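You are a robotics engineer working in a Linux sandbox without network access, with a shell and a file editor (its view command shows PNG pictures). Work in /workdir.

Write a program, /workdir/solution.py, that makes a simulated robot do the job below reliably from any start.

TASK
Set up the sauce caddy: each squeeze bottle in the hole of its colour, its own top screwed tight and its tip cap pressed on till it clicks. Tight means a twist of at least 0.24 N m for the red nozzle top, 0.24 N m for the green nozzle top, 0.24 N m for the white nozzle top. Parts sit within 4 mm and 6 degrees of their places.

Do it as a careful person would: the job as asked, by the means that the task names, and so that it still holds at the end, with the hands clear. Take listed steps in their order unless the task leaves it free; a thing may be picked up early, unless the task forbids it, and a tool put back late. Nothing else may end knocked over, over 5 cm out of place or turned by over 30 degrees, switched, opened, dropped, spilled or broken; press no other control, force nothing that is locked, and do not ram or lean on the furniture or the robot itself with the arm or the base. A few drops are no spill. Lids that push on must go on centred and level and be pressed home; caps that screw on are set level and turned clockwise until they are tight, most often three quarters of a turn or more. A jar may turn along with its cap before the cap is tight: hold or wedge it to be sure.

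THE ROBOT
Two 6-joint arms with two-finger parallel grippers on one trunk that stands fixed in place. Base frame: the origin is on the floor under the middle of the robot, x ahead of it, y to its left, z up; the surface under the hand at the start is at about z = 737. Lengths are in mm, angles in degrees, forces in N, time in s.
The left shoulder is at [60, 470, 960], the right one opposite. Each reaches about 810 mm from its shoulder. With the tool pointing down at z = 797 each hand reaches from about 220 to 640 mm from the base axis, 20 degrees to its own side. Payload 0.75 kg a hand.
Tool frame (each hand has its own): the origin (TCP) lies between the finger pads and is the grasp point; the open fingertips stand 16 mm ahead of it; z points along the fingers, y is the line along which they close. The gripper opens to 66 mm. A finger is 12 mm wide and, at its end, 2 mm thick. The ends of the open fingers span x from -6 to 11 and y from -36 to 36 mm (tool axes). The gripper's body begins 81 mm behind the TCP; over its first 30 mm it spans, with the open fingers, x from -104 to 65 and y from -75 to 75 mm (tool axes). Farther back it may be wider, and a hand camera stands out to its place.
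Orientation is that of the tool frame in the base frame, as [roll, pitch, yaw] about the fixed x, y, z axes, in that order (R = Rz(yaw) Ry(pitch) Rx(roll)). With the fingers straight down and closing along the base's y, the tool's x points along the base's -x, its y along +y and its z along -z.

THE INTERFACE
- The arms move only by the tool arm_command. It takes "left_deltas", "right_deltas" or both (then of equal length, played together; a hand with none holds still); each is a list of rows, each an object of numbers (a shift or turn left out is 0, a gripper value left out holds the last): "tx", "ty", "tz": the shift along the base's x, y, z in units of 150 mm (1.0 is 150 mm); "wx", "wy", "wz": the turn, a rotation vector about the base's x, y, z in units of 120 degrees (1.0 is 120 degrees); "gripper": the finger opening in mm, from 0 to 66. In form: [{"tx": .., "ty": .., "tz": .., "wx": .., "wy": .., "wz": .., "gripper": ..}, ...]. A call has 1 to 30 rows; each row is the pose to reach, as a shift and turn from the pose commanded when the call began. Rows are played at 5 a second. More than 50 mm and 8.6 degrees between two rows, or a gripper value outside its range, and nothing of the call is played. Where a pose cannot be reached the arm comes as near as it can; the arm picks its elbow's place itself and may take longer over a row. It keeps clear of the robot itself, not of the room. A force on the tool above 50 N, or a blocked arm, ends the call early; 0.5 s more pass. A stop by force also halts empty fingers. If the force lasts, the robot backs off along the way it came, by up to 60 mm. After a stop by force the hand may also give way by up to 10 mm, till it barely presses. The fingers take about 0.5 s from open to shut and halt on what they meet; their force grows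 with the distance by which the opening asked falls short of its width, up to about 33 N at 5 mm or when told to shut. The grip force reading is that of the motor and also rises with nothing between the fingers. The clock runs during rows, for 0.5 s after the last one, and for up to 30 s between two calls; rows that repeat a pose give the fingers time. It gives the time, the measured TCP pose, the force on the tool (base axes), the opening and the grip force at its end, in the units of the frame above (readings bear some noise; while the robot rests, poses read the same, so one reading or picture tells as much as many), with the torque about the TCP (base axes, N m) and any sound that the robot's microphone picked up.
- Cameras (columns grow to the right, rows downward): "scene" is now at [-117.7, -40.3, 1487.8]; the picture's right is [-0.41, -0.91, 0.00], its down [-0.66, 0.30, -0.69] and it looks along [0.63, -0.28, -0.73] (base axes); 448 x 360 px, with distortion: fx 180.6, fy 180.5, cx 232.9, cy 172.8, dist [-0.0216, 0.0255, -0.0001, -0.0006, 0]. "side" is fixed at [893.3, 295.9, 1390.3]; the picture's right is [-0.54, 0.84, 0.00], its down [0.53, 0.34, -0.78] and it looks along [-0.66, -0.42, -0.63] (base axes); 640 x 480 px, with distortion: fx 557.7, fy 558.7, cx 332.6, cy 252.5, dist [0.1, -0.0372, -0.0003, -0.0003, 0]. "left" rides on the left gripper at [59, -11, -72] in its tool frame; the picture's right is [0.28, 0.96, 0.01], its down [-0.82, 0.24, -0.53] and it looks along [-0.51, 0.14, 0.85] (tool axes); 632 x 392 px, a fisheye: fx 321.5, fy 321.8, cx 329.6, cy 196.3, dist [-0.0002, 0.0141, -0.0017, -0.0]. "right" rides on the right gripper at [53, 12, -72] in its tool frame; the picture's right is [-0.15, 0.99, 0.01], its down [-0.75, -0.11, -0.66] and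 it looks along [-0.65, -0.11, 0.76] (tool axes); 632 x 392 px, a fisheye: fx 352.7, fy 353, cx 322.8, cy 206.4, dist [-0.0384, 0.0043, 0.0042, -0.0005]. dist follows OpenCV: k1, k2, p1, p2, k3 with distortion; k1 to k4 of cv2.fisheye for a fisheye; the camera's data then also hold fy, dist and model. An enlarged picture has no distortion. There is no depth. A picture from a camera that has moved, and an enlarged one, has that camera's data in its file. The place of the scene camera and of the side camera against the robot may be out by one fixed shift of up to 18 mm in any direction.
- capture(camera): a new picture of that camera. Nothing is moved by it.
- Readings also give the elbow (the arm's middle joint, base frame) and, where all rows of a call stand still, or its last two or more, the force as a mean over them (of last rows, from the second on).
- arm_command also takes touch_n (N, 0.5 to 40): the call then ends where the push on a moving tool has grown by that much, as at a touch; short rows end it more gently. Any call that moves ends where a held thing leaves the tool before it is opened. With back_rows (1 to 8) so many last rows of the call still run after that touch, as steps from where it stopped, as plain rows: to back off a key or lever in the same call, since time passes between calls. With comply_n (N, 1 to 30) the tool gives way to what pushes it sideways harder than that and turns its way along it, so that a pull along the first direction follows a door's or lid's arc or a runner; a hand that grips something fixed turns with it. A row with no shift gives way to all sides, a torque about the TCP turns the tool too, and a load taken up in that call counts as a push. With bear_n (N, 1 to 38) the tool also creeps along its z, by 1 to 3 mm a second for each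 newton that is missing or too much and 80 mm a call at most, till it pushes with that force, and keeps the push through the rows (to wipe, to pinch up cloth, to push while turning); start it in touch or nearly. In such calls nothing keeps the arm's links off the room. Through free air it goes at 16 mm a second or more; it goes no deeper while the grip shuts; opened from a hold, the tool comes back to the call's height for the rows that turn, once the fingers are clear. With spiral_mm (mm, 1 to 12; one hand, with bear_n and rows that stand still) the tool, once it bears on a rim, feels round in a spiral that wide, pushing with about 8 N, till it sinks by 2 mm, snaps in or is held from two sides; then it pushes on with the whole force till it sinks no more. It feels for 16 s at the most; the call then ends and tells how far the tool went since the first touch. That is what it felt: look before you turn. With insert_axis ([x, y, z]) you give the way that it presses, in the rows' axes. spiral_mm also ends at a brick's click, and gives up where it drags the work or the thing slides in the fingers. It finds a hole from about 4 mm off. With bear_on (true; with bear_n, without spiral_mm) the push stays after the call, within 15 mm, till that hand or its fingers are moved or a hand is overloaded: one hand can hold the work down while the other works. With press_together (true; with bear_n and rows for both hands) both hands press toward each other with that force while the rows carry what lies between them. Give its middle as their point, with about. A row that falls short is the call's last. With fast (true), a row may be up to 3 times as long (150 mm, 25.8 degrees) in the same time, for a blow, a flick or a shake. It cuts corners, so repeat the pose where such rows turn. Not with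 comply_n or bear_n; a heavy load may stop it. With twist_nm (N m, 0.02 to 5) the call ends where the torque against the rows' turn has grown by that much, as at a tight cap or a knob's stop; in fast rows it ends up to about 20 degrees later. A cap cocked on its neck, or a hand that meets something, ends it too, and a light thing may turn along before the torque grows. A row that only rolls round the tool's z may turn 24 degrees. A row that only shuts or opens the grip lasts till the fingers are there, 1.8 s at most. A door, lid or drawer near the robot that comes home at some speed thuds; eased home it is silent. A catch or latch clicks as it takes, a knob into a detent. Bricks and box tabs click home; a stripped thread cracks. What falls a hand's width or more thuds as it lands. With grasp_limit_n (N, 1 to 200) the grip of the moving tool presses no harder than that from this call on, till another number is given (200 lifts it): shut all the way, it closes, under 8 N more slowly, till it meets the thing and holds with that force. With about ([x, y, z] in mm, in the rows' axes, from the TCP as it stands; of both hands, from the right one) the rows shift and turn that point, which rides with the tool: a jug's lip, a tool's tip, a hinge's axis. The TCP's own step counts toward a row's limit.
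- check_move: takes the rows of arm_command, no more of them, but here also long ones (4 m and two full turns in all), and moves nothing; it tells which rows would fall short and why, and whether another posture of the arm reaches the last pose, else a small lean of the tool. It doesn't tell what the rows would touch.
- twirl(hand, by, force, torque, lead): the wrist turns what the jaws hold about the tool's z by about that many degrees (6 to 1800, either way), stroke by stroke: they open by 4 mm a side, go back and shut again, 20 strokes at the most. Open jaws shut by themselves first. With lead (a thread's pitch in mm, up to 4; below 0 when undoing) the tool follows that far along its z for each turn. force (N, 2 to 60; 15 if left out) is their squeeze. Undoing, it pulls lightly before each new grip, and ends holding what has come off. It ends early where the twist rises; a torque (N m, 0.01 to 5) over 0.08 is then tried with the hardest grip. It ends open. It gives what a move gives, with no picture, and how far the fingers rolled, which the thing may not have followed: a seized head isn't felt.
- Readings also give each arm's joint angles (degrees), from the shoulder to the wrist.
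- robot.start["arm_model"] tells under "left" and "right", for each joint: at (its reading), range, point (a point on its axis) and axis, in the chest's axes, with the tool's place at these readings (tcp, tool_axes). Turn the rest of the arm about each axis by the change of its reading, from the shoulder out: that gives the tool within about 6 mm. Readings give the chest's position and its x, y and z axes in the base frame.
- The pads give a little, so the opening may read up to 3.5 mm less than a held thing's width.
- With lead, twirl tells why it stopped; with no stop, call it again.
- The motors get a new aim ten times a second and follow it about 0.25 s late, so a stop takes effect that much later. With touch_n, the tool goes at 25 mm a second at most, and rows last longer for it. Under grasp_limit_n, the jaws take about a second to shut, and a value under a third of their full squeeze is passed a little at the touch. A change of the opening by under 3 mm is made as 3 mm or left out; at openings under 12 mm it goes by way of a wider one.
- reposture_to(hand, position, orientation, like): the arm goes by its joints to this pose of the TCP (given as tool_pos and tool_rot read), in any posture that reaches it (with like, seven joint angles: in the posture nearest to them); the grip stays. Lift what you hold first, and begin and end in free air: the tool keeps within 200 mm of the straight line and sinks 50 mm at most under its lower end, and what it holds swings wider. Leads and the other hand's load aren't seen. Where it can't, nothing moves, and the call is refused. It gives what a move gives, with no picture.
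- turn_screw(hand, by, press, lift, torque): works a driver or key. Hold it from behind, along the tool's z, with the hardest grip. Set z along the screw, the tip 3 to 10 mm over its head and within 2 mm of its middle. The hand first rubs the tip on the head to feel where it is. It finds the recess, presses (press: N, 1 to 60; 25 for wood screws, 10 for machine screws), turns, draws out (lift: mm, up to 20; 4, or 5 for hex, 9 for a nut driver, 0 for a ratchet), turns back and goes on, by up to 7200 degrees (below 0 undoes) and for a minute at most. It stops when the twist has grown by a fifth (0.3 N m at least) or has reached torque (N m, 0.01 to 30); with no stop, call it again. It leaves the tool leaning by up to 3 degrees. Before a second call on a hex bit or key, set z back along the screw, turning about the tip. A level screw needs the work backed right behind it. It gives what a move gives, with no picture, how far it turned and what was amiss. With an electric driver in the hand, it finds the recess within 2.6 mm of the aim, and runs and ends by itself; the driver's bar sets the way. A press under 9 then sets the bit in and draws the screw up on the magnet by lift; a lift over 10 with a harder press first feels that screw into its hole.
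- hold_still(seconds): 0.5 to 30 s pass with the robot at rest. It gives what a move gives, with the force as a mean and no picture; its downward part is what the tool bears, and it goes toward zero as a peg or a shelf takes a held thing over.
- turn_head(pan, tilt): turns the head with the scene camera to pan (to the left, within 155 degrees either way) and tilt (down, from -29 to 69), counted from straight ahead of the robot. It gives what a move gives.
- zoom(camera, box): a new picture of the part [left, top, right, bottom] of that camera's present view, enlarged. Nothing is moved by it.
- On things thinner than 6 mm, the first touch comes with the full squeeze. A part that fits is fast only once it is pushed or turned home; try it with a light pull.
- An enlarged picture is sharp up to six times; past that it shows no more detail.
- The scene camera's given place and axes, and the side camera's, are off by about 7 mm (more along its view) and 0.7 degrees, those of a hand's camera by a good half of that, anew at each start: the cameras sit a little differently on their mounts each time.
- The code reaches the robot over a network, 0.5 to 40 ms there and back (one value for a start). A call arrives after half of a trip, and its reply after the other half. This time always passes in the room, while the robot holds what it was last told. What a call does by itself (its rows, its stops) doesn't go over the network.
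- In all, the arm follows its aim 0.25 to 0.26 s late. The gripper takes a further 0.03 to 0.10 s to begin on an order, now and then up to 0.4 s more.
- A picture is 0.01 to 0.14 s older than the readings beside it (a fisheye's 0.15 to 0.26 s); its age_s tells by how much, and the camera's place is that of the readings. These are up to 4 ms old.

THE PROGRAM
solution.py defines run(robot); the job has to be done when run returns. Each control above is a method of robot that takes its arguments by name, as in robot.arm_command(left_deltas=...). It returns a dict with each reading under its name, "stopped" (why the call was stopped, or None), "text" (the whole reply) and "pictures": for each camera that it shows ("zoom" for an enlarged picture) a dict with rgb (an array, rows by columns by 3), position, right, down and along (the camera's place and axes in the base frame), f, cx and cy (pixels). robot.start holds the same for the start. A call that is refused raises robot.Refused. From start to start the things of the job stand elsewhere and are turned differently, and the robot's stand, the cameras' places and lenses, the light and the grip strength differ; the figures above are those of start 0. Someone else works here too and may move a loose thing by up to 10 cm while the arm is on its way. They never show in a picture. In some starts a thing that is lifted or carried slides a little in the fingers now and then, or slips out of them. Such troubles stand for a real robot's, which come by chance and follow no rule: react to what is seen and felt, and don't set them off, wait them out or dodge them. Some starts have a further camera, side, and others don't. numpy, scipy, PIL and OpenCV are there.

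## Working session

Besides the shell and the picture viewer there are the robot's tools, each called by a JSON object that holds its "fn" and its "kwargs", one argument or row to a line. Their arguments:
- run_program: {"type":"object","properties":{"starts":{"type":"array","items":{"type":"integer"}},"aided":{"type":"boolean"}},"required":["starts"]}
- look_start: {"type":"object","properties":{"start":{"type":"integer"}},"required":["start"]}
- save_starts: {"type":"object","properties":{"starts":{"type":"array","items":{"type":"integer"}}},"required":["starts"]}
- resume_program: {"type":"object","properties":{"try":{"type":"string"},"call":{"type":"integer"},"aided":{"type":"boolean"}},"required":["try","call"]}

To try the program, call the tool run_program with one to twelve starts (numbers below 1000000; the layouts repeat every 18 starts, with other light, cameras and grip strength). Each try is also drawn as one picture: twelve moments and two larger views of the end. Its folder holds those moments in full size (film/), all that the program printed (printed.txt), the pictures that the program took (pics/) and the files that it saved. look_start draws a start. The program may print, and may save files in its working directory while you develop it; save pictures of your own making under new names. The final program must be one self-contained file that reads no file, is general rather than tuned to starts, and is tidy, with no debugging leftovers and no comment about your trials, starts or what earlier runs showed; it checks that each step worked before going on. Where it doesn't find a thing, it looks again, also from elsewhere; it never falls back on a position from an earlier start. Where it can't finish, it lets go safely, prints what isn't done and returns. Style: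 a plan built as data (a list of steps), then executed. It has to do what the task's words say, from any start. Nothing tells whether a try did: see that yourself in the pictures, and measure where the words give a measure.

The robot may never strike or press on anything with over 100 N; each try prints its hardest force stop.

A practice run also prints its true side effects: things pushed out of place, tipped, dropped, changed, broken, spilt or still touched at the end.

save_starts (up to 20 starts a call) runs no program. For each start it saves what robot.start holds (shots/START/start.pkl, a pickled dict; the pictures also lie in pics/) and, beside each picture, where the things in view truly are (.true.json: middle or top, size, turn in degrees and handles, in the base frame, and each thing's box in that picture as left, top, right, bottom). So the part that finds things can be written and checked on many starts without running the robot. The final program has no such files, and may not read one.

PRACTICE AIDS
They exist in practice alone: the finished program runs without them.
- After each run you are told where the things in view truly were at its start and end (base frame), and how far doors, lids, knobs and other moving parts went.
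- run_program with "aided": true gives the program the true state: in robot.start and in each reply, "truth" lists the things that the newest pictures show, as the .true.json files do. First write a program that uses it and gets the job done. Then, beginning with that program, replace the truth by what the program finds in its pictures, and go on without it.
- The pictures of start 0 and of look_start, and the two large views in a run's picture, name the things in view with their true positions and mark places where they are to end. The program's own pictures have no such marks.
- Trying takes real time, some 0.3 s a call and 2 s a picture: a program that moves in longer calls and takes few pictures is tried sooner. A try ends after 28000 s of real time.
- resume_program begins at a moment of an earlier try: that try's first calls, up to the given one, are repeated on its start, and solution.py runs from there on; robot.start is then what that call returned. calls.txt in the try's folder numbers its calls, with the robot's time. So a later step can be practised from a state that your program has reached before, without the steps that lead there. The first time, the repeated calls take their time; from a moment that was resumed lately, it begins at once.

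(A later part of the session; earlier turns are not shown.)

View /workdir/dev/m.png

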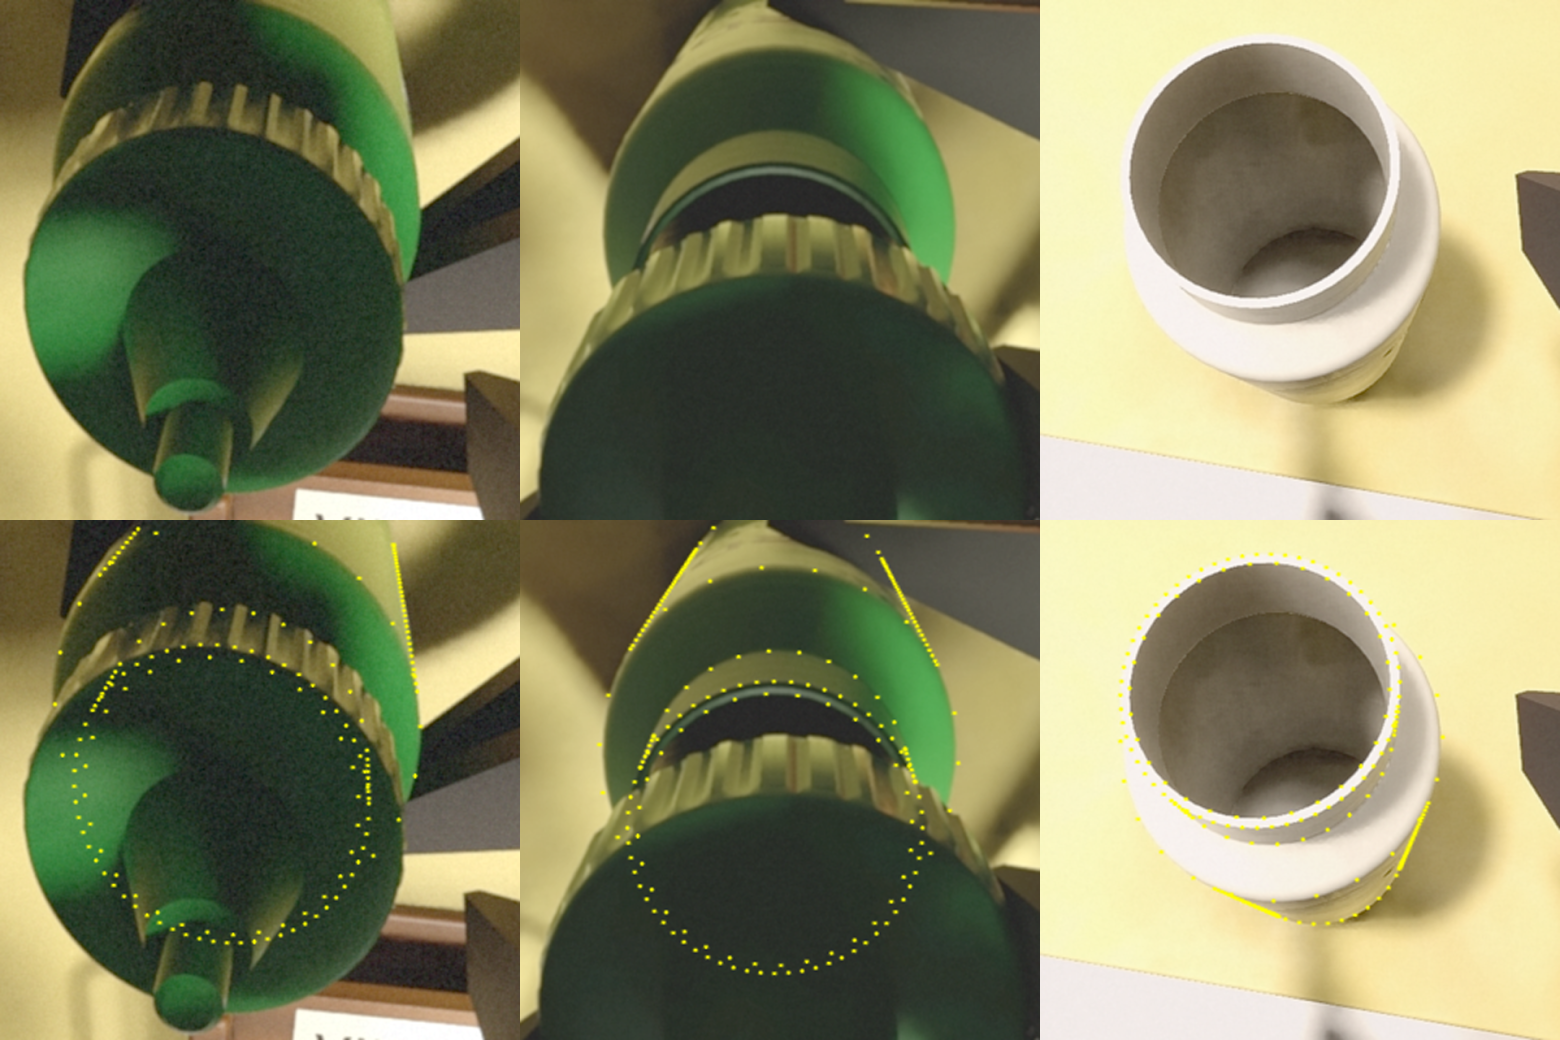

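```bash
cd /workdir; wc -l dev/src/*; cat dev/src/10_geom.py dev/src/20_shapes.py
```

```text
   112 dev/src/10_geom.py
   135 dev/src/20_shapes.py
   238 dev/src/30_view.py
   119 dev/src/35_find.py
    98 dev/src/40_arm.py
    87 dev/src/50_belief.py
   246 dev/src/60_rig.py
   192 dev/src/70_plan.py
   187 dev/src/75_survey.py
   248 dev/src/80_hand.py
   197 dev/src/85_fit.py
   226 dev/src/90_job.py
   107 dev/src/base0.py
    66 dev/src/dbg.py
    74 dev/src/dbgrun.py
    69 dev/src/vis0.py
  2401 total
import math
from collections import Counter, namedtuple
from contextlib import contextmanager
from itertools import permutations, product

import cv2
import numpy as np


# ---------------------------------------------------------------- geometry (mm, degrees)

X, Y, Z = np.eye(3)


def norm(v):
    return float(np.linalg.norm(v))


def unit(v):
    v = np.asarray(v, float)
    return v / (np.linalg.norm(v, axis=-1, keepdims=True) + 1e-12)


def wrap(angle):
    return (angle + 180.0) % 360.0 - 180.0


def heading(v):
    return math.degrees(math.atan2(v[1], v[0]))


def angle(a, b):
    return math.degrees(math.acos(np.clip(unit(a) @ unit(b), -1, 1)))


def turn(vector):
    """Rotation matrix of a rotation vector."""
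    return cv2.Rodrigues(np.radians(np.asarray(vector, float)))[0]


def turn_vector(R):
    skew = np.array([R[2, 1] - R[1, 2], R[0, 2] - R[2, 0], R[1, 0] - R[0, 1]]) / 2
    return unit(skew) * math.degrees(math.atan2(norm(skew), (np.trace(R) - 1) / 2))


def swing(a, b):
    """The least rotation that takes direction a to direction b."""
    return turn(unit(np.cross(a, b) + 1e-9 * np.cross(a, [1, 2, 3])) * angle(a, b))


def axis_turn(first, second, deg):
    """Rotation matrices, one or many, that turn one axis toward another."""
    c, s = np.cos(np.radians(deg)), np.sin(np.radians(deg))
    R = np.zeros(np.shape(deg) + (3, 3)) + np.eye(3)
    R[..., first, first], R[..., first, second], R[..., second, first], R[..., second, second] = c, -s, s, c
    return R


def ry(deg):
    return axis_turn(2, 0, deg)


def rz(deg):
    return axis_turn(0, 1, deg)


class Pose:
    """A place p and axes R; `a @ b` chains poses and `a(points)` maps points."""

    def __init__(self, p=(0, 0, 0), R=np.eye(3)):
        self.p, self.R = np.array(p, float), np.array(R, float)

    def __matmul__(self, other):
        return Pose(self(other.p), self.R @ other.R)

    def __call__(self, points):
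        return np.asarray(points, float) @ self.R.T + self.p

    def __add__(self, shift):
        return Pose(self.p + shift, self.R)

    @property
    def inv(self):
        return Pose(-self.p @ self.R, self.R.T)

    @property
    def axis(self):
        return self.R[:, 2]

    def turned(self, R, about):
        return Pose(about + R @ (self.p - about), R @ self.R)

    def nudged(self, step):
        return Pose(self.p + step[:3], turn(step[3:]) @ self.R)

    def gap(self, other):
        """Shift and rotation vector that lead to the other pose."""
        return np.r_[other.p - self.p, turn_vector(other.R @ self.R.T)]


def from_angles(roll, pitch, yaw):
    return rz(yaw) @ ry(pitch) @ axis_turn(1, 2, roll)


def to_angles(R):
    return [heading([R[2, 2], R[2, 1]]), math.degrees(math.asin(np.clip(-R[2, 0], -1, 1))), heading(R[:, 0])]


def pointing(azimuth, tilt, roll=0.0):
    """Tool axes with the fingers `tilt` off straight down toward `azimuth`, rolled about themselves."""
    return rz(azimuth) @ ry(180 - tilt) @ rz(roll)


# ---------------------------------------------------------------- shapes of the parts

Contour = namedtuple("Contour", "points tangents inward")


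class Lathe:
    """A turned part: its profile as (radius, height, samples on the side above) and its sharp rings."""

    def __init__(self, profile, rings, cylinders):
        self.solids = [((-r, -r, low), (r, r, high), True) for r, low, high in cylinders]
        self.r, self.h, counts = np.array(profile, float).T
        heights = [h for _, low, high in cylinders for h in np.linspace(low, high - 0.1, 2 + int((high - low) / 30))]
        self.hull = np.array([rz(phi) @ [np.interp(h, self.h, self.r), 0, h] for h in heights for phi in range(0, 360, 36)])
        self.radius, self.height = self.r.max(), self.h.max()
        self.middle = np.array([0, 0, self.height / 2])
        self.size = math.hypot(2 * self.radius, self.height)
        self.reach = self.size / 2 + 1
        self.rings = np.vstack([np.c_[np.full((n, 2), (r, h)), (np.arange(n) + 0.5) * 2 * np.pi / n]
                                for r, h, n in rings])
        sides = []
        for i, n in enumerate(counts[:-1].astype(int)):
            dr, dh = self.r[i + 1] - self.r[i], self.h[i + 1] - self.h[i]
            sides += [(self.r[i] + t * dr, self.h[i] + t * dh, dr / dh, side)
                      for t in (np.arange(n) + 0.5) / max(n, 1) for side in (1, -1)]
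        self.sides = np.array(sides)

    def contour(self, pose, eye):
        """The outline and the sharp rings as far as they can be seen from `eye`."""
        local = pose.inv(eye)
        facing = Pose(pose.p, pose.R @ rz(heading(local)))
        r, h, slope, side = self.sides.T
        cosine = (r + slope * (local[2] - h)) / (math.hypot(*local[:2]) + 1e-6)
        phi = np.r_[self.rings[:, 2], side * np.arccos(np.clip(cosine, -1, 1))]
        r, h, n = np.r_[self.rings[:, 0], r], np.r_[self.rings[:, 1], h], len(self.rings)
        c, s = np.cos(phi), np.sin(phi)
        points = facing(np.c_[r * c, r * s, h])
        tangents = np.r_[np.c_[-s, c, 0 * c][:n], unit(np.c_[slope * c[n:], slope * s[n:], np.ones(len(slope))])]
        inward = np.c_[-c, -s, 0.1 * np.sign(self.height / 2 - h)]
        seen = np.r_[np.ones(n, bool), np.abs(cosine) < 1] & ~self.hides(pose, eye, points, self.size)
        return Contour(points[seen], (tangents @ facing.R.T)[seen], (inward @ facing.R.T)[seen])

    def hides(self, pose, eye, points, within=None, margin=-0.12):
        """Which points lie behind this part."""
        points, eye = pose.inv(points), pose.inv(eye)
        way = unit(eye - points)
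        if within:
            steps = np.linspace(0.08, 1, 24)[None] ** 2 * within
        else:
            steps = ((self.middle - points) * way).sum(1)[:, None] + np.linspace(-0.5, 0.5, 32) * self.size
        at = points[:, None] + way[:, None] * steps[..., None]
        wall = np.interp(at[..., 2], self.h, self.r + margin, left=0, right=0)
        return ((np.hypot(at[..., 0], at[..., 1]) < wall) & (steps > 0)).any(1)


class Caddy:
    """The caddy: x runs along its holes, z = 0 is its underside."""
    PLATE, FLOOR, HOLE_RADIUS = 51.0, 6.0, 28.05
    HOLES = np.array([[x, 10.0, 0] for x in (-82, 0, 82)]) + [0, 0, PLATE]
    LABELS = HOLES + [0, -46.8, 0.7]
    BOXES = [((-140, -52, 0), (-131, 52, 66)), ((131, -52, 0), (140, 52, 66)), ((-131, -52, 44), (131, 52, PLATE))]
    solids = [((-140, -52, 0), (140, 52, PLATE)), ((-140, -52, 0), (-129, 52, 66)), ((129, -52, 0), (140, 52, 66)),
              ((-167, -35, 46), (-140, 35, 61)), ((140, -35, 46), (167, 35, 61))]
    hull = np.array(list(product((-140, 140), (-52, 52), (PLATE,))))
    middle, size, reach = np.array([0, 0, PLATE]), 200.0, 160.0

    def __init__(self):
        phi = np.linspace(0, 2 * np.pi, 36, endpoint=False)
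        ring = np.c_[np.cos(phi), np.sin(phi), 0 * phi]
        lines = [((-125, y, self.PLATE), (125, y, self.PLATE)) for y in (-52, 52)]
        lines += [((x, -48, 65.6), (x, 48, 65.6)) for x in (-139.5, 139.5)]
        for label, side in product(self.LABELS, (1, -1)):
            lines += [(label + [-29, 11.5 * side, 0], label + [29, 11.5 * side, 0]),
                      (label + [32 * side, -8, 0], label + [32 * side, 8, 0])]
        parts = [(hole + self.HOLE_RADIUS * ring, np.cross(Z, ring)) for hole in self.HOLES]
        for a, b in lines:
            points = np.linspace(a, b, int(norm(np.subtract(b, a)) / 7) + 2)
            parts.append((points, np.tile(unit(np.subtract(b, a)), (len(points), 1))))
        self.points, self.tangents = (np.vstack(column) for column in zip(*parts))

    def contour(self, pose, eye):
        points, tangents = pose(self.points), self.tangents @ pose.R.T
        seen = ~self.hides(pose, eye, points)
        return Contour(points[seen], tangents[seen], np.cross(pose.axis, tangents[seen]))

    def hides(self, pose, eye, points, margin=0.0):
        points = pose.inv(points)
        way = unit(pose.inv(eye) - points) + 1e-9
        hidden = np.zeros(len(points), bool)
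        for low, high in self.BOXES:
            a, b = (np.subtract(low, margin - 0.7) - points) / way, (np.add(high, margin - 0.7) - points) / way
            hidden |= np.maximum(np.minimum(a, b).max(1), 0) < np.maximum(a, b).min(1)
        return hidden


class Fingers:
    """The edges of both fingers that their own camera sees against the background."""
    EDGES = [((8.5, -0.07, 15.3), (-1.3, -0.12, 15.3), 6, (0, 1, -1)),
             ((-1.3, -0.12, 15.3), (-19.35, 4.94, -35), 20, (1, 1, 0)),
             ((8.5, 2.04, 15.3), (14.03, 14.08, -12), 16, (-1, -1, 0))]
    SECTIONS = np.array([(-62, -28, 24, 6, 32), (-35, -20, 21, 4, 26), (-12, -12, 15, 2, 15), (16, -2, 9, -0.3, 2.4)])
    CORNERS = np.array([[(x, y, z) for x in (x0, x1) for y in (y0, y1)] for z, x0, x1, y0, y1 in SECTIONS])
    middle, size, reach = np.zeros(3), 50.0, 95.0

    def __init__(self, opening):
        parts, self.opening = [], opening
        for (a, b, n, inward), side in product(self.EDGES, ([1, 1, 1], [1, -1, 1])):
            a, b = (a + Y * opening / 2) * side, (b + Y * opening / 2) * side
            parts.append((np.linspace(a, b, n + 2)[1:-1], [unit(b - a)] * n, [np.multiply(inward, side)] * n))
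        self.points, self.tangents, self.inward = (np.vstack(column) for column in zip(*parts))

    def contour(self, pose, eye):
        return Contour(pose(self.points), self.tangents @ pose.R.T, self.inward @ pose.R.T)

    def hides(self, pose, eye, points, margin=0.0):
        points = pose.inv(points)
        way = unit(pose.inv(eye) - points)
        steps = ((-20 * Z - points) * way).sum(1)[:, None] + np.linspace(-70, 70, 90)
        x, y, z = (points[:, None] + way[:, None] * steps[..., None]).T
        x0, x1, y0, y1 = (np.interp(z, self.SECTIONS[:, 0], column) for column in self.SECTIONS.T[1:])
        y = np.abs(y) - self.opening / 2
        return ((np.max([x0 - x, x - x1, y0 - y, y - y1, z - 16, -62 - z], 0) < margin) & (steps.T > 0)).any(0)


BOTTLE = Lathe([(27, 0, 30), (27, 106.5, 5), (19, 116, 7), (19, 132, 0)],
               [(27, 0, 40), (27, 106.5, 24), (19, 116, 30), (19, 132, 60), (17.7, 132.01, 30)],
               [(27, 0, 112), (19, 112, 132)])
TOP = Lathe([(23, 0, 7), (23, 15, 0), (22.6, 15.6, 0), (10.8, 15.61, 12), (5.8, 35.6, 0), (3.45, 35.61, 7),
             (3.45, 45.8, 0), (2.6, 47, 0)],
            [(23, 0, 40), (22.6, 15.6, 80), (10.8, 15.61, 36), (5.8, 35.6, 20), (3.45, 45.8, 14)],
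            [(23, 0, 15.6), (9, 15.6, 33), (4, 33, 47)])
CAP = Lathe([(7, 0, 14), (7, 12.8, 3), (6.7, 15.3, 3), (5.6, 17.3, 0), (0, 17.31, 0)],
            [(7, 0, 40), (3.7, -0.01, 16), (7, 12.8, 10), (5.6, 17.3, 36)], [(7, 0, 17.3)])
CADDY = Caddy()
```

```bash
cd /workdir; cat dev/src/30_view.py
```

```text
# ---------------------------------------------------------------- pictures and the fitting of shapes to them

Fit = namedtuple("Fit", "pose score info count")


def soft(x):
    return 0.5 + 0.5 * np.tanh(x)


class View:
    """One picture with its lens and the pose of its camera."""

    def __init__(self, picture, pose=None, arm=None):
        self.picture, self.rgb, self.arm = picture, picture["rgb"], arm
        self.pose = pose or self.stated_pose(picture)
        self.focal = np.array([picture["f"], picture.get("fy", picture["f"])])
        self.centre = np.array([picture["cx"], picture["cy"]])
        self.dist, self.fisheye = picture.get("dist"), picture.get("model") == "fisheye"
        self.size = np.array(self.rgb.shape[1::-1])
        self.cache = {}

    @staticmethod
    def stated_pose(picture):
        u, _, v = np.linalg.svd(np.array([picture["right"], picture["down"], picture["along"]], float).T)
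        return Pose(picture["position"], u @ v)

    @classmethod
    def stitched(cls, tiles, focal=900.0):
        """One picture from enlarged parts of one view."""
        low = np.min([-tile.centre / tile.focal for tile in tiles], 0) * focal
        size = tuple((np.max([(tile.size - tile.centre) / tile.focal for tile in tiles], 0) * focal - low).astype(int))
        total, weights = 0, 1e-6
        for tile in tiles:
            warp = np.c_[np.diag(focal / tile.focal), -low - tile.centre * focal / tile.focal]
            weight = cv2.warpAffine(np.outer(*map(np.hanning, tile.size[::-1])) ** 2 + 1e-4, warp, size)[..., None]
            total = total + weight * cv2.warpAffine(tile.rgb, warp, size, flags=cv2.INTER_CUBIC, borderMode=cv2.BORDER_REPLICATE)
            weights = weights + weight
        return cls(dict(rgb=(total / weights).astype(np.uint8), f=focal, cx=-low[0], cy=-low[1]), tiles[0].pose)

    def part(self, point, radius):
        """The piece of the picture round a point, or None if the point is out of view."""
        at, half = self.project(point), radius * self.scale(point) + 8
        if self.shows(at):
            (x0, y0), (x1, y1) = np.maximum(at - half, 0).astype(int), (at + half).astype(int)
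            part = View(dict(self.picture, rgb=self.rgb[y0:y1, x0:x1], cx=self.centre[0] - x0, cy=self.centre[1] - y0),
                        self.pose, self.arm)
            part.cache = {key: image[y0:y1, x0:x1] for key, image in self.cache.items() if isinstance(key, str)}
            return part

    @property
    def eye(self):
        return self.pose.p

    def stretch(self, square):
        if self.dist is None:
            return 1.0
        return np.polyval(np.r_[1, self.dist[:4 if self.fisheye else 2]][::-1], np.minimum(square, 4))

    def project(self, points):
        q = (np.asarray(points, float) - self.eye) @ self.pose.R
        if self.fisheye:
            across = np.hypot(q[..., :1], q[..., 1:2]) + 1e-9
            flat = q[..., :2] * np.arctan2(across, q[..., 2:]) / across
        else:
            flat = q[..., :2] / np.maximum(q[..., 2:], 1.0)
        return self.centre + self.focal * flat * self.stretch((flat * flat).sum(-1, keepdims=True))

    def ray(self, pixels):
        flat = (np.asarray(pixels, float) - self.centre) / self.focal
        seen = off = np.linalg.norm(flat, axis=-1, keepdims=True) + 1e-9
        for _ in range(6):
            off = seen / self.stretch(off * off)
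        off = off if self.fisheye else np.arctan(off)
        return np.concatenate([flat / seen * np.sin(off), np.cos(off)], -1) @ self.pose.R.T

    def on_plane(self, pixels, height):
        ray = self.ray(pixels)
        return self.eye + ray * (height - self.eye[2]) / np.minimum(ray[..., 2:], -1e-3)

    def scale(self, point):
        """Pixels to the millimetre at a point."""
        return norm(self.project(point + np.eye(3)) - self.project(point)) / math.sqrt(2)

    def shows(self, pixels, border=3):
        return ((pixels >= border) & (pixels < self.size - border)).all(-1)

    def tones(self, blur):
        """Brightness and stressed colour, in which edges are sought."""
        if blur not in self.cache:
            light = cv2.GaussianBlur((self.rgb.astype(np.float32) / 128) ** 1.6, (0, 0), blur)
            mean = light.mean(2, keepdims=True)
            self.cache[blur] = np.dstack([mean + 0.06, 1.6 * (light - mean)])
        return self.cache[blur]

    def colour(self, name):
        """How far each pixel has the named colour, from 0 to 1."""
        if name not in self.cache:
            r, g, b = np.log(cv2.GaussianBlur(self.rgb.astype(np.float32), (0, 0), 1.0) + 6).transpose(2, 0, 1)
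            self.cache[name] = {
                "red": lambda: soft((r - g - 0.35 - 0.45 * np.clip(g - b, 0, 1)) / 0.12),
                "green": lambda: soft((g - r - 0.22) / 0.1) * soft((g - b - 0.12) / 0.08),
                "white": lambda: soft((0.45 - (r + g) / 2 + b) / 0.12) * soft((0.33 - abs(r - g)) / 0.08)
                * soft((g - 3.9) / 0.3),
                "dark": lambda: soft((4.3 - np.maximum(r, g)) / 0.3),
                None: lambda: np.ones_like(r)}[name]()
        return self.cache[name]

    def outline(self, points):
        """A mask of the picture's part that some points span."""
        pixels = np.clip(self.project(points), -4000, 4000).round().astype(np.int32)
        return cv2.fillConvexPoly(np.zeros(self.rgb.shape[:2], np.uint8), cv2.convexHull(pixels), 1) > 0

    def sample(self, image, points):
        at = self.project(points).astype(np.float32)
        return cv2.remap(image, at[..., 0], at[..., 1], cv2.INTER_LINEAR)

    def edge_maps(self, shrink, colour):
        """For 16 directions of the normal: how clear an edge with the colour on its inner side is."""
        if (shrink, colour) not in self.cache:
            size = tuple(self.size // shrink)
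            small = [cv2.resize(image[:size[1] * shrink, :size[0] * shrink], size, interpolation=cv2.INTER_AREA)
                     for image in (self.tones(max(0.8, 0.5 * shrink)), self.colour(colour))]
            gx, gy = (cv2.Sobel(small[0], cv2.CV_32F, *order) / small[0][..., :1] / 12 for order in ((1, 0), (0, 1)))
            xx, xy, yy = (gx * gx).sum(2), (gx * gy).sum(2), (gy * gy).sum(2)
            maps = []
            for phi in np.arange(16) * np.pi / 8:
                c, s = math.cos(phi), math.sin(phi)
                along = np.sqrt(np.maximum(c * c * xx + 2 * c * s * xy + s * s * yy, 0) + 1e-12)
                clear = along / (along + 0.035) * (along * along / (xx + yy + 1e-9)) ** 2
                inner = cv2.warpAffine(small[1], np.float32([[1, 0, -1.5 * c], [0, 1, -1.5 * s]]), size)
                maps.append((clear * (0.5 + 0.5 * inner)).astype(np.float32))
            self.cache[shrink, colour] = np.array(maps)
        return self.cache[shrink, colour]

    def trace(self, contour, covers=()):
        """The contour's uncovered points with their pixels and inward normals."""
        points, tangents, inward = contour
        free = np.ones(len(points), bool)
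        for shape, pose in covers if len(points) else ():
            way, to = unit(points - self.eye), pose(shape.middle) - self.eye
            if np.linalg.norm(np.cross(way, to), axis=1).min() < shape.reach:
                free &= ~shape.hides(pose, self.eye, points, margin=0.8)
        points, tangents, inward = points[free], tangents[free], inward[free]
        pixels = self.project(points)
        normals = unit(self.project(points + 0.2 * tangents) - pixels)[:, ::-1] * [1, -1]
        flip = ((self.project(points + inward) - pixels) * normals).sum(1) < 0
        return points, pixels, np.where(flip[:, None], -normals, normals)

    def nearest_edges(self, pixels, normals, reach, blur, colour):
        """For each pixel, how far along its normal the likeliest edge lies, and how clear that is."""
        steps = np.arange(-reach - 2, reach + 3, dtype=float)
        line = pixels[:, None] + steps[:, None] * normals[:, None]

        def sample(image, shift):
            at = (line + shift[:, None]).astype(np.float32)
            return cv2.remap(image, at[..., 0], at[..., 1], cv2.INTER_LINEAR, borderMode=cv2.BORDER_REPLICATE)

        tones = sum(sample(self.tones(blur), k * blur * normals[:, ::-1] * [1, -1]) for k in (-2, 0, 2))
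        slope = np.linalg.norm(tones[:, 2:] - tones[:, :-2], axis=2) * blur
        inner = sample(self.colour(colour), (1.5 + blur) * normals)[:, 2:-2]
        left, mid, right = slope[:, :-2], slope[:, 1:-1], slope[:, 2:]
        clear = ((mid >= left) & (mid > right)) * mid / (mid + 0.09 * tones[:, 2:-2, 0])
        best = np.arange(len(pixels)), (clear * (1 + inner) * np.exp(-1.5 * (steps[2:-2] / reach) ** 2)).argmax(1)
        bend = np.minimum(left[best] - 2 * mid[best] + right[best], -1e-9)
        return steps[2:-2][best[1]] + np.clip(0.5 * (left[best] - right[best]) / bend, -0.5, 0.5), clear[best]


def match(view, shape, colour, guesses, spread, covers=(), keep=3):
    """Slides each guessed pose's contour over the picture; gives the best (score, pose) and the step in pixels."""
    scale = view.scale(guesses[0](shape.middle))
    shrink = int(np.clip(round(scale * min(shape.size, 120) / 70), 1, 8))
    reach = int(min(spread * scale / shrink, 150)) + 2
    pad = 2 * reach
    maps = np.pad(view.edge_maps(shrink, colour), ((0, 0), (pad, pad), (pad, pad)), constant_values=0.15)
    rows, cols = np.mgrid[-reach:reach + 1, -reach:reach + 1]
    near = (1 - 0.15 * (rows ** 2 + cols ** 2) / reach ** 2).astype(np.float32)
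    found = []
    for pose in guesses:
        _, pixels, normals = view.trace(shape.contour(pose, view.eye), covers)
        corner = np.round((pixels + 0.5) / shrink - 0.5).astype(int) + pad - reach
        inside = ((corner >= 0) & (corner + pad < maps.shape[:0:-1])).all(1)
        bins = np.round(np.arctan2(normals[:, 1], normals[:, 0]) * 8 / np.pi).astype(int) % 16
        total = np.full(near.shape, 0.15 * (~inside).sum(), np.float32)
        for k, (col, row) in zip(bins[inside], corner[inside]):
            total += maps[k, row:row + pad + 1, col:col + pad + 1]
        total *= near / max(len(pixels), 20)
        middle = pose(shape.middle)
        for _ in range(2):
            row, col = np.unravel_index(total.argmax(), total.shape)
            ray = view.ray(view.project(middle) + shrink * np.array([col - reach, row - reach]))
            found.append((total[row, col], pose + (view.eye + ray * norm(middle - view.eye) - middle)))
            total[max(row - 3, 0):row + 4, max(col - 3, 0):col + 4] = 0
    return sorted(found, key=lambda item: -item[0])[:keep], shrink


def refine(view, shape, colour, pose, prior, firmness, coarse=2, covers=()):
    """Pulls a shape's contour onto the picture's edges; `firmness` (6 x 6) ties it to the `prior` pose."""
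    stages = [(2 * coarse + 3, max(1.0, 0.6 * coarse))] * 2 + [(coarse + 3, max(1.0, 0.4 * coarse))] * 2
    for reach, blur in stages + [(3, 1.0)] * 3:
        points, pixels, normals = view.trace(shape.contour(pose, view.eye), covers)
        shown = view.shows(pixels)
        if shown.sum() < 15:
            return Fit(pose, 0.0, np.zeros((6, 6)), 0)
        points, pixels, normals = points[shown], pixels[shown], normals[shown]
        miss, clear = view.nearest_edges(pixels, normals, reach, blur, colour)
        middle = pose(shape.middle)
        pull = np.stack([((view.project(points + 0.1 * e) - pixels) * normals).sum(1) for e in np.eye(3)], 1) / 0.1
        slope = np.c_[pull, np.cross(points - middle, pull) * math.pi / 180]
        back = Pose(middle, pose.R).gap(Pose(prior(shape.middle), prior.R))
        step, noise = np.zeros(6), max(0.7, reach / 4)
        for _ in range(5):
            weight = clear / (1 + ((miss - slope @ step) / noise) ** 2) / noise ** 2 * min(1, 25 / len(miss))
            info = slope.T @ (slope * weight[:, None])
            step = np.linalg.solve(info + firmness, slope.T @ (weight * miss) + firmness @ back)
        pose = pose.turned(turn(step[3:]), middle) + step[:3]
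    score = float(np.mean(clear * np.exp(-0.5 * ((miss - slope @ step) / max(0.9, 0.35 * coarse)) ** 2)))
    return Fit(pose, score, info, len(miss))


def locate(view, shape, colour, guess, doubt, covers=(), turns=None):
    """The best fit of a shape near a guess whose middle and turn have the covariance `doubt`."""
    middle = guess(shape.middle)
    sight, distance = unit(middle - view.eye), norm(middle - view.eye)
    flat = np.eye(3) - np.outer(sight, sight)
    spread = 3 * math.sqrt(np.linalg.eigvalsh(flat @ doubt[:3, :3] @ flat)[-1]) + 1.5
    depth = 2.5 * math.sqrt(sight @ doubt[:3, :3] @ sight)
    layers = int(min(depth / (0.045 * distance) + 0.5, 4))
    if turns is None:
        rolls = int(min(0.6 * math.sqrt(sight @ doubt[3:, 3:] @ sight), 4))
        turns = [turn(4 * k * sight) for k in sorted(range(-rolls, rolls + 1), key=abs)]
    guesses = [guess.turned(R, middle) + sight * depth * k / max(layers, 1)
               for k in sorted(range(-layers, layers + 1), key=abs) for R in turns]
    starts, shrink = match(view, shape, colour, guesses, spread, covers, keep=3 if len(guesses) < 8 else 5)
    firmness = np.linalg.inv(4 * doubt + 0.25 * np.eye(6))
    fits = [refine(view, shape, colour, start, Pose(middle - start.R @ shape.middle, start.R), firmness, shrink, covers)
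            for _, start in starts]
    return max(fits, key=lambda fit: fit.score * min(1, fit.count / 40))
```

```bash
cd /workdir; cat dev/src/50_belief.py dev/src/60_rig.py
```

```text
# ---------------------------------------------------------------- what is known, and how surely

class Belief:
    """A Kalman filter over named six-number values: poses, and the errors of an arm's joints."""

    def __init__(self):
        self.values, self.slots, self.cov, self.used = {}, {}, np.zeros((0, 0)), set()

    def __getitem__(self, key):
        self.used.add(key)
        return self.values[key]

    def put(self, key, value, spread):
        """Starts a value afresh."""
        if key not in self.slots:
            self.slots[key] = slice(len(self.cov), len(self.cov) + 6)
            self.cov = np.pad(self.cov, (0, 6))
        self.values[key] = value
        self.cov[self.slots[key]] = self.cov[:, self.slots[key]] = 0
        self.loosen(key, spread)

    def loosen(self, key, spread):
        self.cov[self.slots[key], self.slots[key]] += np.diag(np.square(spread)) if np.ndim(spread) == 1 else spread

    def fade(self, key, kept, spread):
        """Lets a passing error die away while a new one takes its place."""
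        self.values[key] = self.values[key] * kept
        self.cov[self.slots[key]] *= kept[:, None]
        self.cov[:, self.slots[key]] *= kept
        self.loosen(key, spread * np.sqrt(1 - kept ** 2))

    def nudge(self, key, step):
        value = self.values[key]
        self.values[key] = value.nudged(step) if isinstance(value, Pose) else value + step

    def slope(self, function):
        """A pose that depends on the values, and how it changes with each of them."""
        self.used = set()
        pose, slope = function(), np.zeros((6, len(self.cov)))
        for key, i in product(list(self.used), range(6)):
            value = self.values[key]
            self.nudge(key, 0.01 * np.eye(6)[i])
            slope[:, self.slots[key].start + i] = pose.gap(function()) / 0.01
            self.values[key] = value
        return pose, slope

    def doubt(self, function):
        slope = self.slope(function)[1]
        return slope @ self.cov @ slope.T

    def rebase(self, key, function):
        """Replaces a pose by one that follows from the present values."""
        self.values[key], slope = self.slope(function)
        change = np.eye(len(self.cov))
        change[self.slots[key]] = slope
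        self.cov = change @ self.cov @ change.T

    def observe(self, function, seen, info, gate):
        """Takes in a measured pose unless it is more of a surprise than `gate`; gives that surprise."""
        weights, axes = np.linalg.eigh((info + info.T) / 2)
        root = (axes * np.sqrt(np.maximum(weights, 0))).T
        before, step = dict(self.values), np.zeros(len(self.cov))
        for _ in range(2):
            pose, slope = self.slope(function)
            slope = root @ slope
            miss = root @ pose.gap(seen) + slope @ step
            inverse = np.linalg.inv(slope @ self.cov @ slope.T + np.eye(6))
            surprise, gain = math.sqrt(miss @ inverse @ miss), self.cov @ slope.T @ inverse
            self.values, step = dict(before), gain @ miss
            if surprise > gate:
                return surprise
            for key, slot in self.slots.items():
                self.nudge(key, step[slot])
        self.cov -= gain @ slope @ self.cov
        self.cov = (self.cov + self.cov.T) / 2
        return surprise


class Thing:
    """A part of the job. Its pose is kept relative to its parent: an arm, another thing or the room (None)."""

    def __init__(self, name, shape, colour=None):
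        self.name, self.shape, self.colour = name, shape, colour
        self.parent = None
        self.known = self.inspected = self.fastened = False


# ---------------------------------------------------------------- moving and looking

TABLE_HEIGHT = 737.0  # roughly; the true height is measured


class Trouble(Exception):
    """A step did not work out."""


def centred(shape, pose):
    return Pose(pose(shape.middle), pose.R)


def stretched(across, along, axis):
    """Covariance with one spread across an axis and another along it."""
    return across ** 2 * np.eye(3) + (along ** 2 - across ** 2) * np.outer(axis, axis)


def stacked(shift, tilt):
    return np.block([[shift, np.zeros((3, 3))], [np.zeros((3, 3)), tilt]])


class Rig:
    """The robot with its estimate of itself and of the things."""
    JOINT_ERROR, JOINT_PLAY = np.array([1.3, 0.6, 0.6, 3.2, 1.6, 2.6]), np.array([0.04, 0.05, 0.08, 0.15, 0.15, 0.15])

    def __init__(self, robot):
        self.robot, self.belief, self.things = robot, Belief(), []
        self.left, self.right = self.arms = Arm("left", robot.start), Arm("right", robot.start)
        self.head = View(robot.start["pictures"]["scene"])
        self.floor, self.clicks = Thing("face of the board", None), 0
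        self.belief.put(self.floor, Pose([440, 0, TABLE_HEIGHT + BOARD[2]]), [0.01, 0.01, 10, 0.4, 0.4, 0.01])
        self.belief.put("scene", Pose(), [9, 9, 12, 0.6, 0.6, 0.6])
        for arm in self.arms:
            self.belief.put((arm, "error"), np.zeros(6), self.JOINT_ERROR)
            self.belief.put((arm, "play"), np.zeros(6), self.JOINT_PLAY)
            self.belief.put((arm, "mount"), Pose(), [2.5, 2.5, 7, 0.25, 0.25, 0.25])

    def other(self, arm):
        return self.left if arm is self.right else self.right

    # where things truly are

    def error(self, arm):
        return self.belief[arm, "error"] + self.belief[arm, "play"]

    def posture(self, arm):
        return arm.q + self.error(arm)

    def pose(self, item):
        """The estimated true pose of an arm's tool or of a thing."""
        if item is None:
            return Pose()
        if isinstance(item, Arm):
            return item.tool(self.posture(item))
        return self.pose(item.parent) @ self.belief[item]

    def camera(self, arm):
        """The estimated true pose of an arm's camera, or of the scene camera for None."""
        if arm is None:
            return self.head.pose @ self.belief["scene"]
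        return self.pose(arm) @ arm.mount @ self.belief[arm, "mount"]

    def place(self, thing, parent, pose, spread):
        """Starts the estimate of a thing afresh, from its pose in the parent's frame."""
        thing.parent, thing.known = parent, True
        self.belief.put(thing, pose, np.full(6, 0.01))
        self.unsettle(thing, spread[:3], spread[3:])

    def hand_over(self, thing, parent, shift=0.5, tilt=1.0):
        """From now on the thing moves with another parent."""
        self.belief.rebase(thing, lambda: self.pose(parent).inv @ self.pose(thing))
        thing.parent = parent
        self.unsettle(thing, shift, tilt)

    def unsettle(self, thing, shift, tilt):
        """The thing may have shifted and turned about its middle."""
        lever = np.eye(6)
        lever[:3, 3:] = np.cross(self.belief[thing].R @ thing.shape.middle, np.eye(3)).T * math.pi / 180
        self.belief.loosen(thing, lever @ np.diag(np.square(np.r_[np.ones(3) * shift, np.ones(3) * tilt])) @ lever.T)

    # moving

    def call(self, control, **arguments):
        reply = getattr(self.robot, control)(**arguments)
        self.clicks += any(sound in str(reply.get("heard")) for sound in ("snap", "click"))
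        for arm in self.arms:
            before = arm.q
            arm.read(reply)
            self.belief.fade((arm, "play"), np.exp(-np.abs(arm.q - before) / 3), self.JOINT_PLAY)
        return reply

    def command(self, arm, steps, opening=None, **options):
        """Plays rows, each a shift and turn from the present aim."""
        rows = [dict(zip(("tx", "ty", "tz", "wx", "wy", "wz"), map(float, step / np.repeat([150, 120], 3))))
                for step in steps]
        if opening is not None:
            rows[0]["gripper"] = float(opening)
        return self.call("arm_command", **{arm.side + "_deltas": rows}, **options)

    def grip(self, arm, opening, **options):
        return self.command(arm, np.zeros((2, 6)), opening, **options)

    def follow(self, arm, path, **options):
        """Takes the arm through true postures; gives the last reply."""
        aims = arm.aims([q - self.error(arm) for q in path])
        start, poses = arm.tool(aims[0]), []
        for a, b in zip(aims, aims[1:]):
            gap = arm.tool(a).gap(arm.tool(b))
            count = int(max(norm(gap[:3]) / 42, norm(gap[3:]) / 7.5)) + 1
            poses += [arm.tool(q) for q in np.linspace(a, b, count + 1)[1:]]
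        poses.append(poses[-1])
        before = arm.q
        for mark in range(0, len(poses), 30):
            reply = self.command(arm, [start.gap(pose) for pose in poses[mark:mark + 30]], **options)
            start = poses[mark:mark + 30][-1]
            if reply["stopped"]:
                arm.lead = arm.softness(arm.q)[0]
                return reply
        arm.note_move(before, aims[-1])
        return reply

    def line(self, arm, start, pose, step=8.0):
        """Postures along the straight way from a posture to a pose, or None if the arm can't go there."""
        here, path = arm.tool(start), [start]
        gap = here.gap(pose)
        count = int(max(norm(gap[:3]) / step, norm(gap[3:]) * 4 / step)) + 1
        for share in np.arange(1, count + 1) / count:
            q = arm.nearest(here.nudged(share * gap), path[-1])
            if q is None or np.abs(q - path[-1]).max() > 12 + step:
                return None
            path.append(q)
        return path[1:]

    def glide(self, arm, pose, step=8.0, **options):
        path = self.line(arm, self.posture(arm), pose, step)
        if path is None:
            raise Trouble(f"the {arm.side} arm can't reach that far")
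        return self.follow(arm, path, **options)

    def trace(self, arm, poses):
        """Takes the tool through poses that lie close together, one a row."""
        path = [self.posture(arm)]
        for pose in poses:
            path += self.line(arm, path[-1], pose) or [None]
            if path[-1] is None:
                raise Trouble(f"the {arm.side} arm can't reach that far")
        return self.follow(arm, path[1:])

    def settle(self, arm, pose, across, along, tilt, axis=None, point=(0, 0, 0), tries=6):
        """Brings a point of the tool to within some slack of its goal, moving only the joints that help.

        The slack grows with each try, and has doubled after `tries`."""
        axis = pose.axis if axis is None else axis
        weigh = stacked(stretched(across ** -0.5, along ** -0.5, axis), stretched(tilt ** -0.5, 0.6, axis))
        for done in range(2 * tries + 1):
            q = self.posture(arm)
            miss = weigh @ (arm.tool(q) @ Pose(point)).gap(pose @ Pose(point))
            if norm(miss) < 1 + (done / tries) ** 3 or done == 2 * tries:
                return norm(miss)
            plans, slope = [], weigh @ arm.slope(q, point)
            for used in list(product((0, 1), repeat=6))[1:]:
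                step = np.linalg.solve((slope * used).T @ (slope * used) + 0.02 * np.eye(6), (slope * used).T @ miss)
                step = np.where(np.abs(step) > arm.SCATTER / 2, step, 0)
                plans.append((norm(slope @ step - miss) ** 2 + norm(slope * (step != 0) * arm.SCATTER) ** 2
                              + 99 * (not step.any()), step))
            step = min(plans, key=lambda plan: plan[0])[1]
            run_up = np.sign(step) * np.where(np.abs(step) < 3 * arm.SCATTER, 3 * arm.SCATTER, 0)
            self.follow(arm, [q - run_up] * 2 * bool(run_up.any()) + [q + step] * 2)

    def relax(self, arm, opening=None, **options):
        """Takes the leads off, so that friction holds the joints where they are; may work the fingers too."""
        aim = arm.aim
        arm.lead = np.zeros(6)
        return self.command(arm, [arm.tool(aim).gap(arm.tool(arm.aim))] * 2, opening, **options)

    def roll(self, arm, degrees, push=0.0, **options):
        """Turns the hand about its own axis, pushing down if asked to."""
        start, rows = arm.tool(arm.aim), math.ceil(abs(degrees) / (16 if options else 23))
        extra = arm.strain(arm.q, -push * Z)
        arm.lead = arm.lead + extra
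        pushed = arm.tool(arm.aim)
        steps = [start.gap(pushed @ Pose(R=rz(degrees * min(i / rows, 1)))) for i in range(not push, rows + 3)]
        reply = self.command(arm, steps, **options)
        if reply["stopped"]:
            arm.lead = arm.softness(arm.q)[0]
        return reply

    # looking

    def picture(self, arm, point=None, radius=None):
        """A picture from an arm's camera or the scene camera, enlarged about a point if one is given."""
        name, lens = (arm.side, arm.lens) if arm else ("scene", self.head)
        pose = self.camera(arm)
        if point is not None:
            at = lens.pose(pose.inv(point))
            half = np.clip(radius * lens.scale(at), lens.size[0] / 12, None) * np.array([1, 1 if arm else 0.8])
            middle = np.clip(lens.project(at), np.minimum(half, lens.size / 2), np.maximum(lens.size - half, lens.size / 2))
        if point is None or half[0] > 0.3 * lens.size[0]:
            return View(self.robot.capture(camera=name)["pictures"][name], pose, arm)
        box = [int(round(v)) for v in np.r_[middle - half, middle + half]]
        return View(self.robot.zoom(camera=name, box=box)["pictures"]["zoom"], pose, arm)

    def doubt(self, arm, shape, where):
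        """Covariance, in the room's axes, of a shape's middle and turn as a camera will find them."""
        axes = stacked(*[self.camera(arm).R] * 2)
        return axes @ self.belief.doubt(lambda: self.camera(arm).inv @ centred(shape, where())) @ axes.T

    def measure(self, view, shape, colour, where, covers=(), least=0.42, gate=5.0, spread=None):
        """Fits a shape near where it should be and takes the result in; gives the fit, or None."""
        view.pose = self.camera(view.arm)
        doubt = spread ** 2 * np.eye(6) if spread else self.doubt(view.arm, shape, where)
        fit = locate(view, shape, colour, where(), doubt, covers)
        if fit.score < least or fit.count < 30:
            return None
        seen = view.pose.inv @ centred(shape, fit.pose)
        blur = norm(seen.p) / view.focal[0]
        floor = stacked(stretched(0.08 + 0.15 * blur, (0.002 + 0.25 * blur / shape.size) * norm(seen.p), unit(seen.p)),
                        (0.15 + 15 * blur / shape.size) ** 2 * np.eye(3))
        axes = stacked(*[view.pose.R] * 2)
        info = axes.T @ fit.info @ axes
        surprise = self.belief.observe(lambda: self.camera(view.arm).inv @ centred(shape, where()), seen,
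                                       np.linalg.solve(np.eye(6) + info @ floor, info), gate)
        return fit if surprise <= gate else None

    def covers(self, thing):
        """What may hide a part of a thing."""
        return [(other.shape, self.pose(other)) for other in self.things if other.known and other is not thing] \
            + [(Fingers(arm.opening), self.pose(arm)) for arm in self.arms]

    def check(self, view, thing, **options):
        """Measures a thing in a picture that is already taken."""
        return self.measure(view, thing.shape, thing.colour, lambda: self.pose(thing), self.covers(thing), **options)

    def sight(self, arm, thing, **options):
        """Takes an enlarged picture of a thing and measures it there."""
        spread = math.sqrt(np.linalg.eigvalsh(self.doubt(arm, thing.shape, lambda: self.pose(thing))[:3, :3])[-1])
        view = self.picture(arm, self.pose(thing)(thing.shape.middle), 0.55 * thing.shape.size + 2.5 * spread + 3)
        return self.check(view, thing, **options)

    def sight_fingers(self, arm):
        """Finds how the camera truly sits on its hand."""
        view = self.picture(arm, self.pose(arm)(5 * Z), arm.opening / 2 + 16)
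        return self.measure(view, Fingers(arm.opening), "dark", lambda: self.pose(arm), least=0.6)
```

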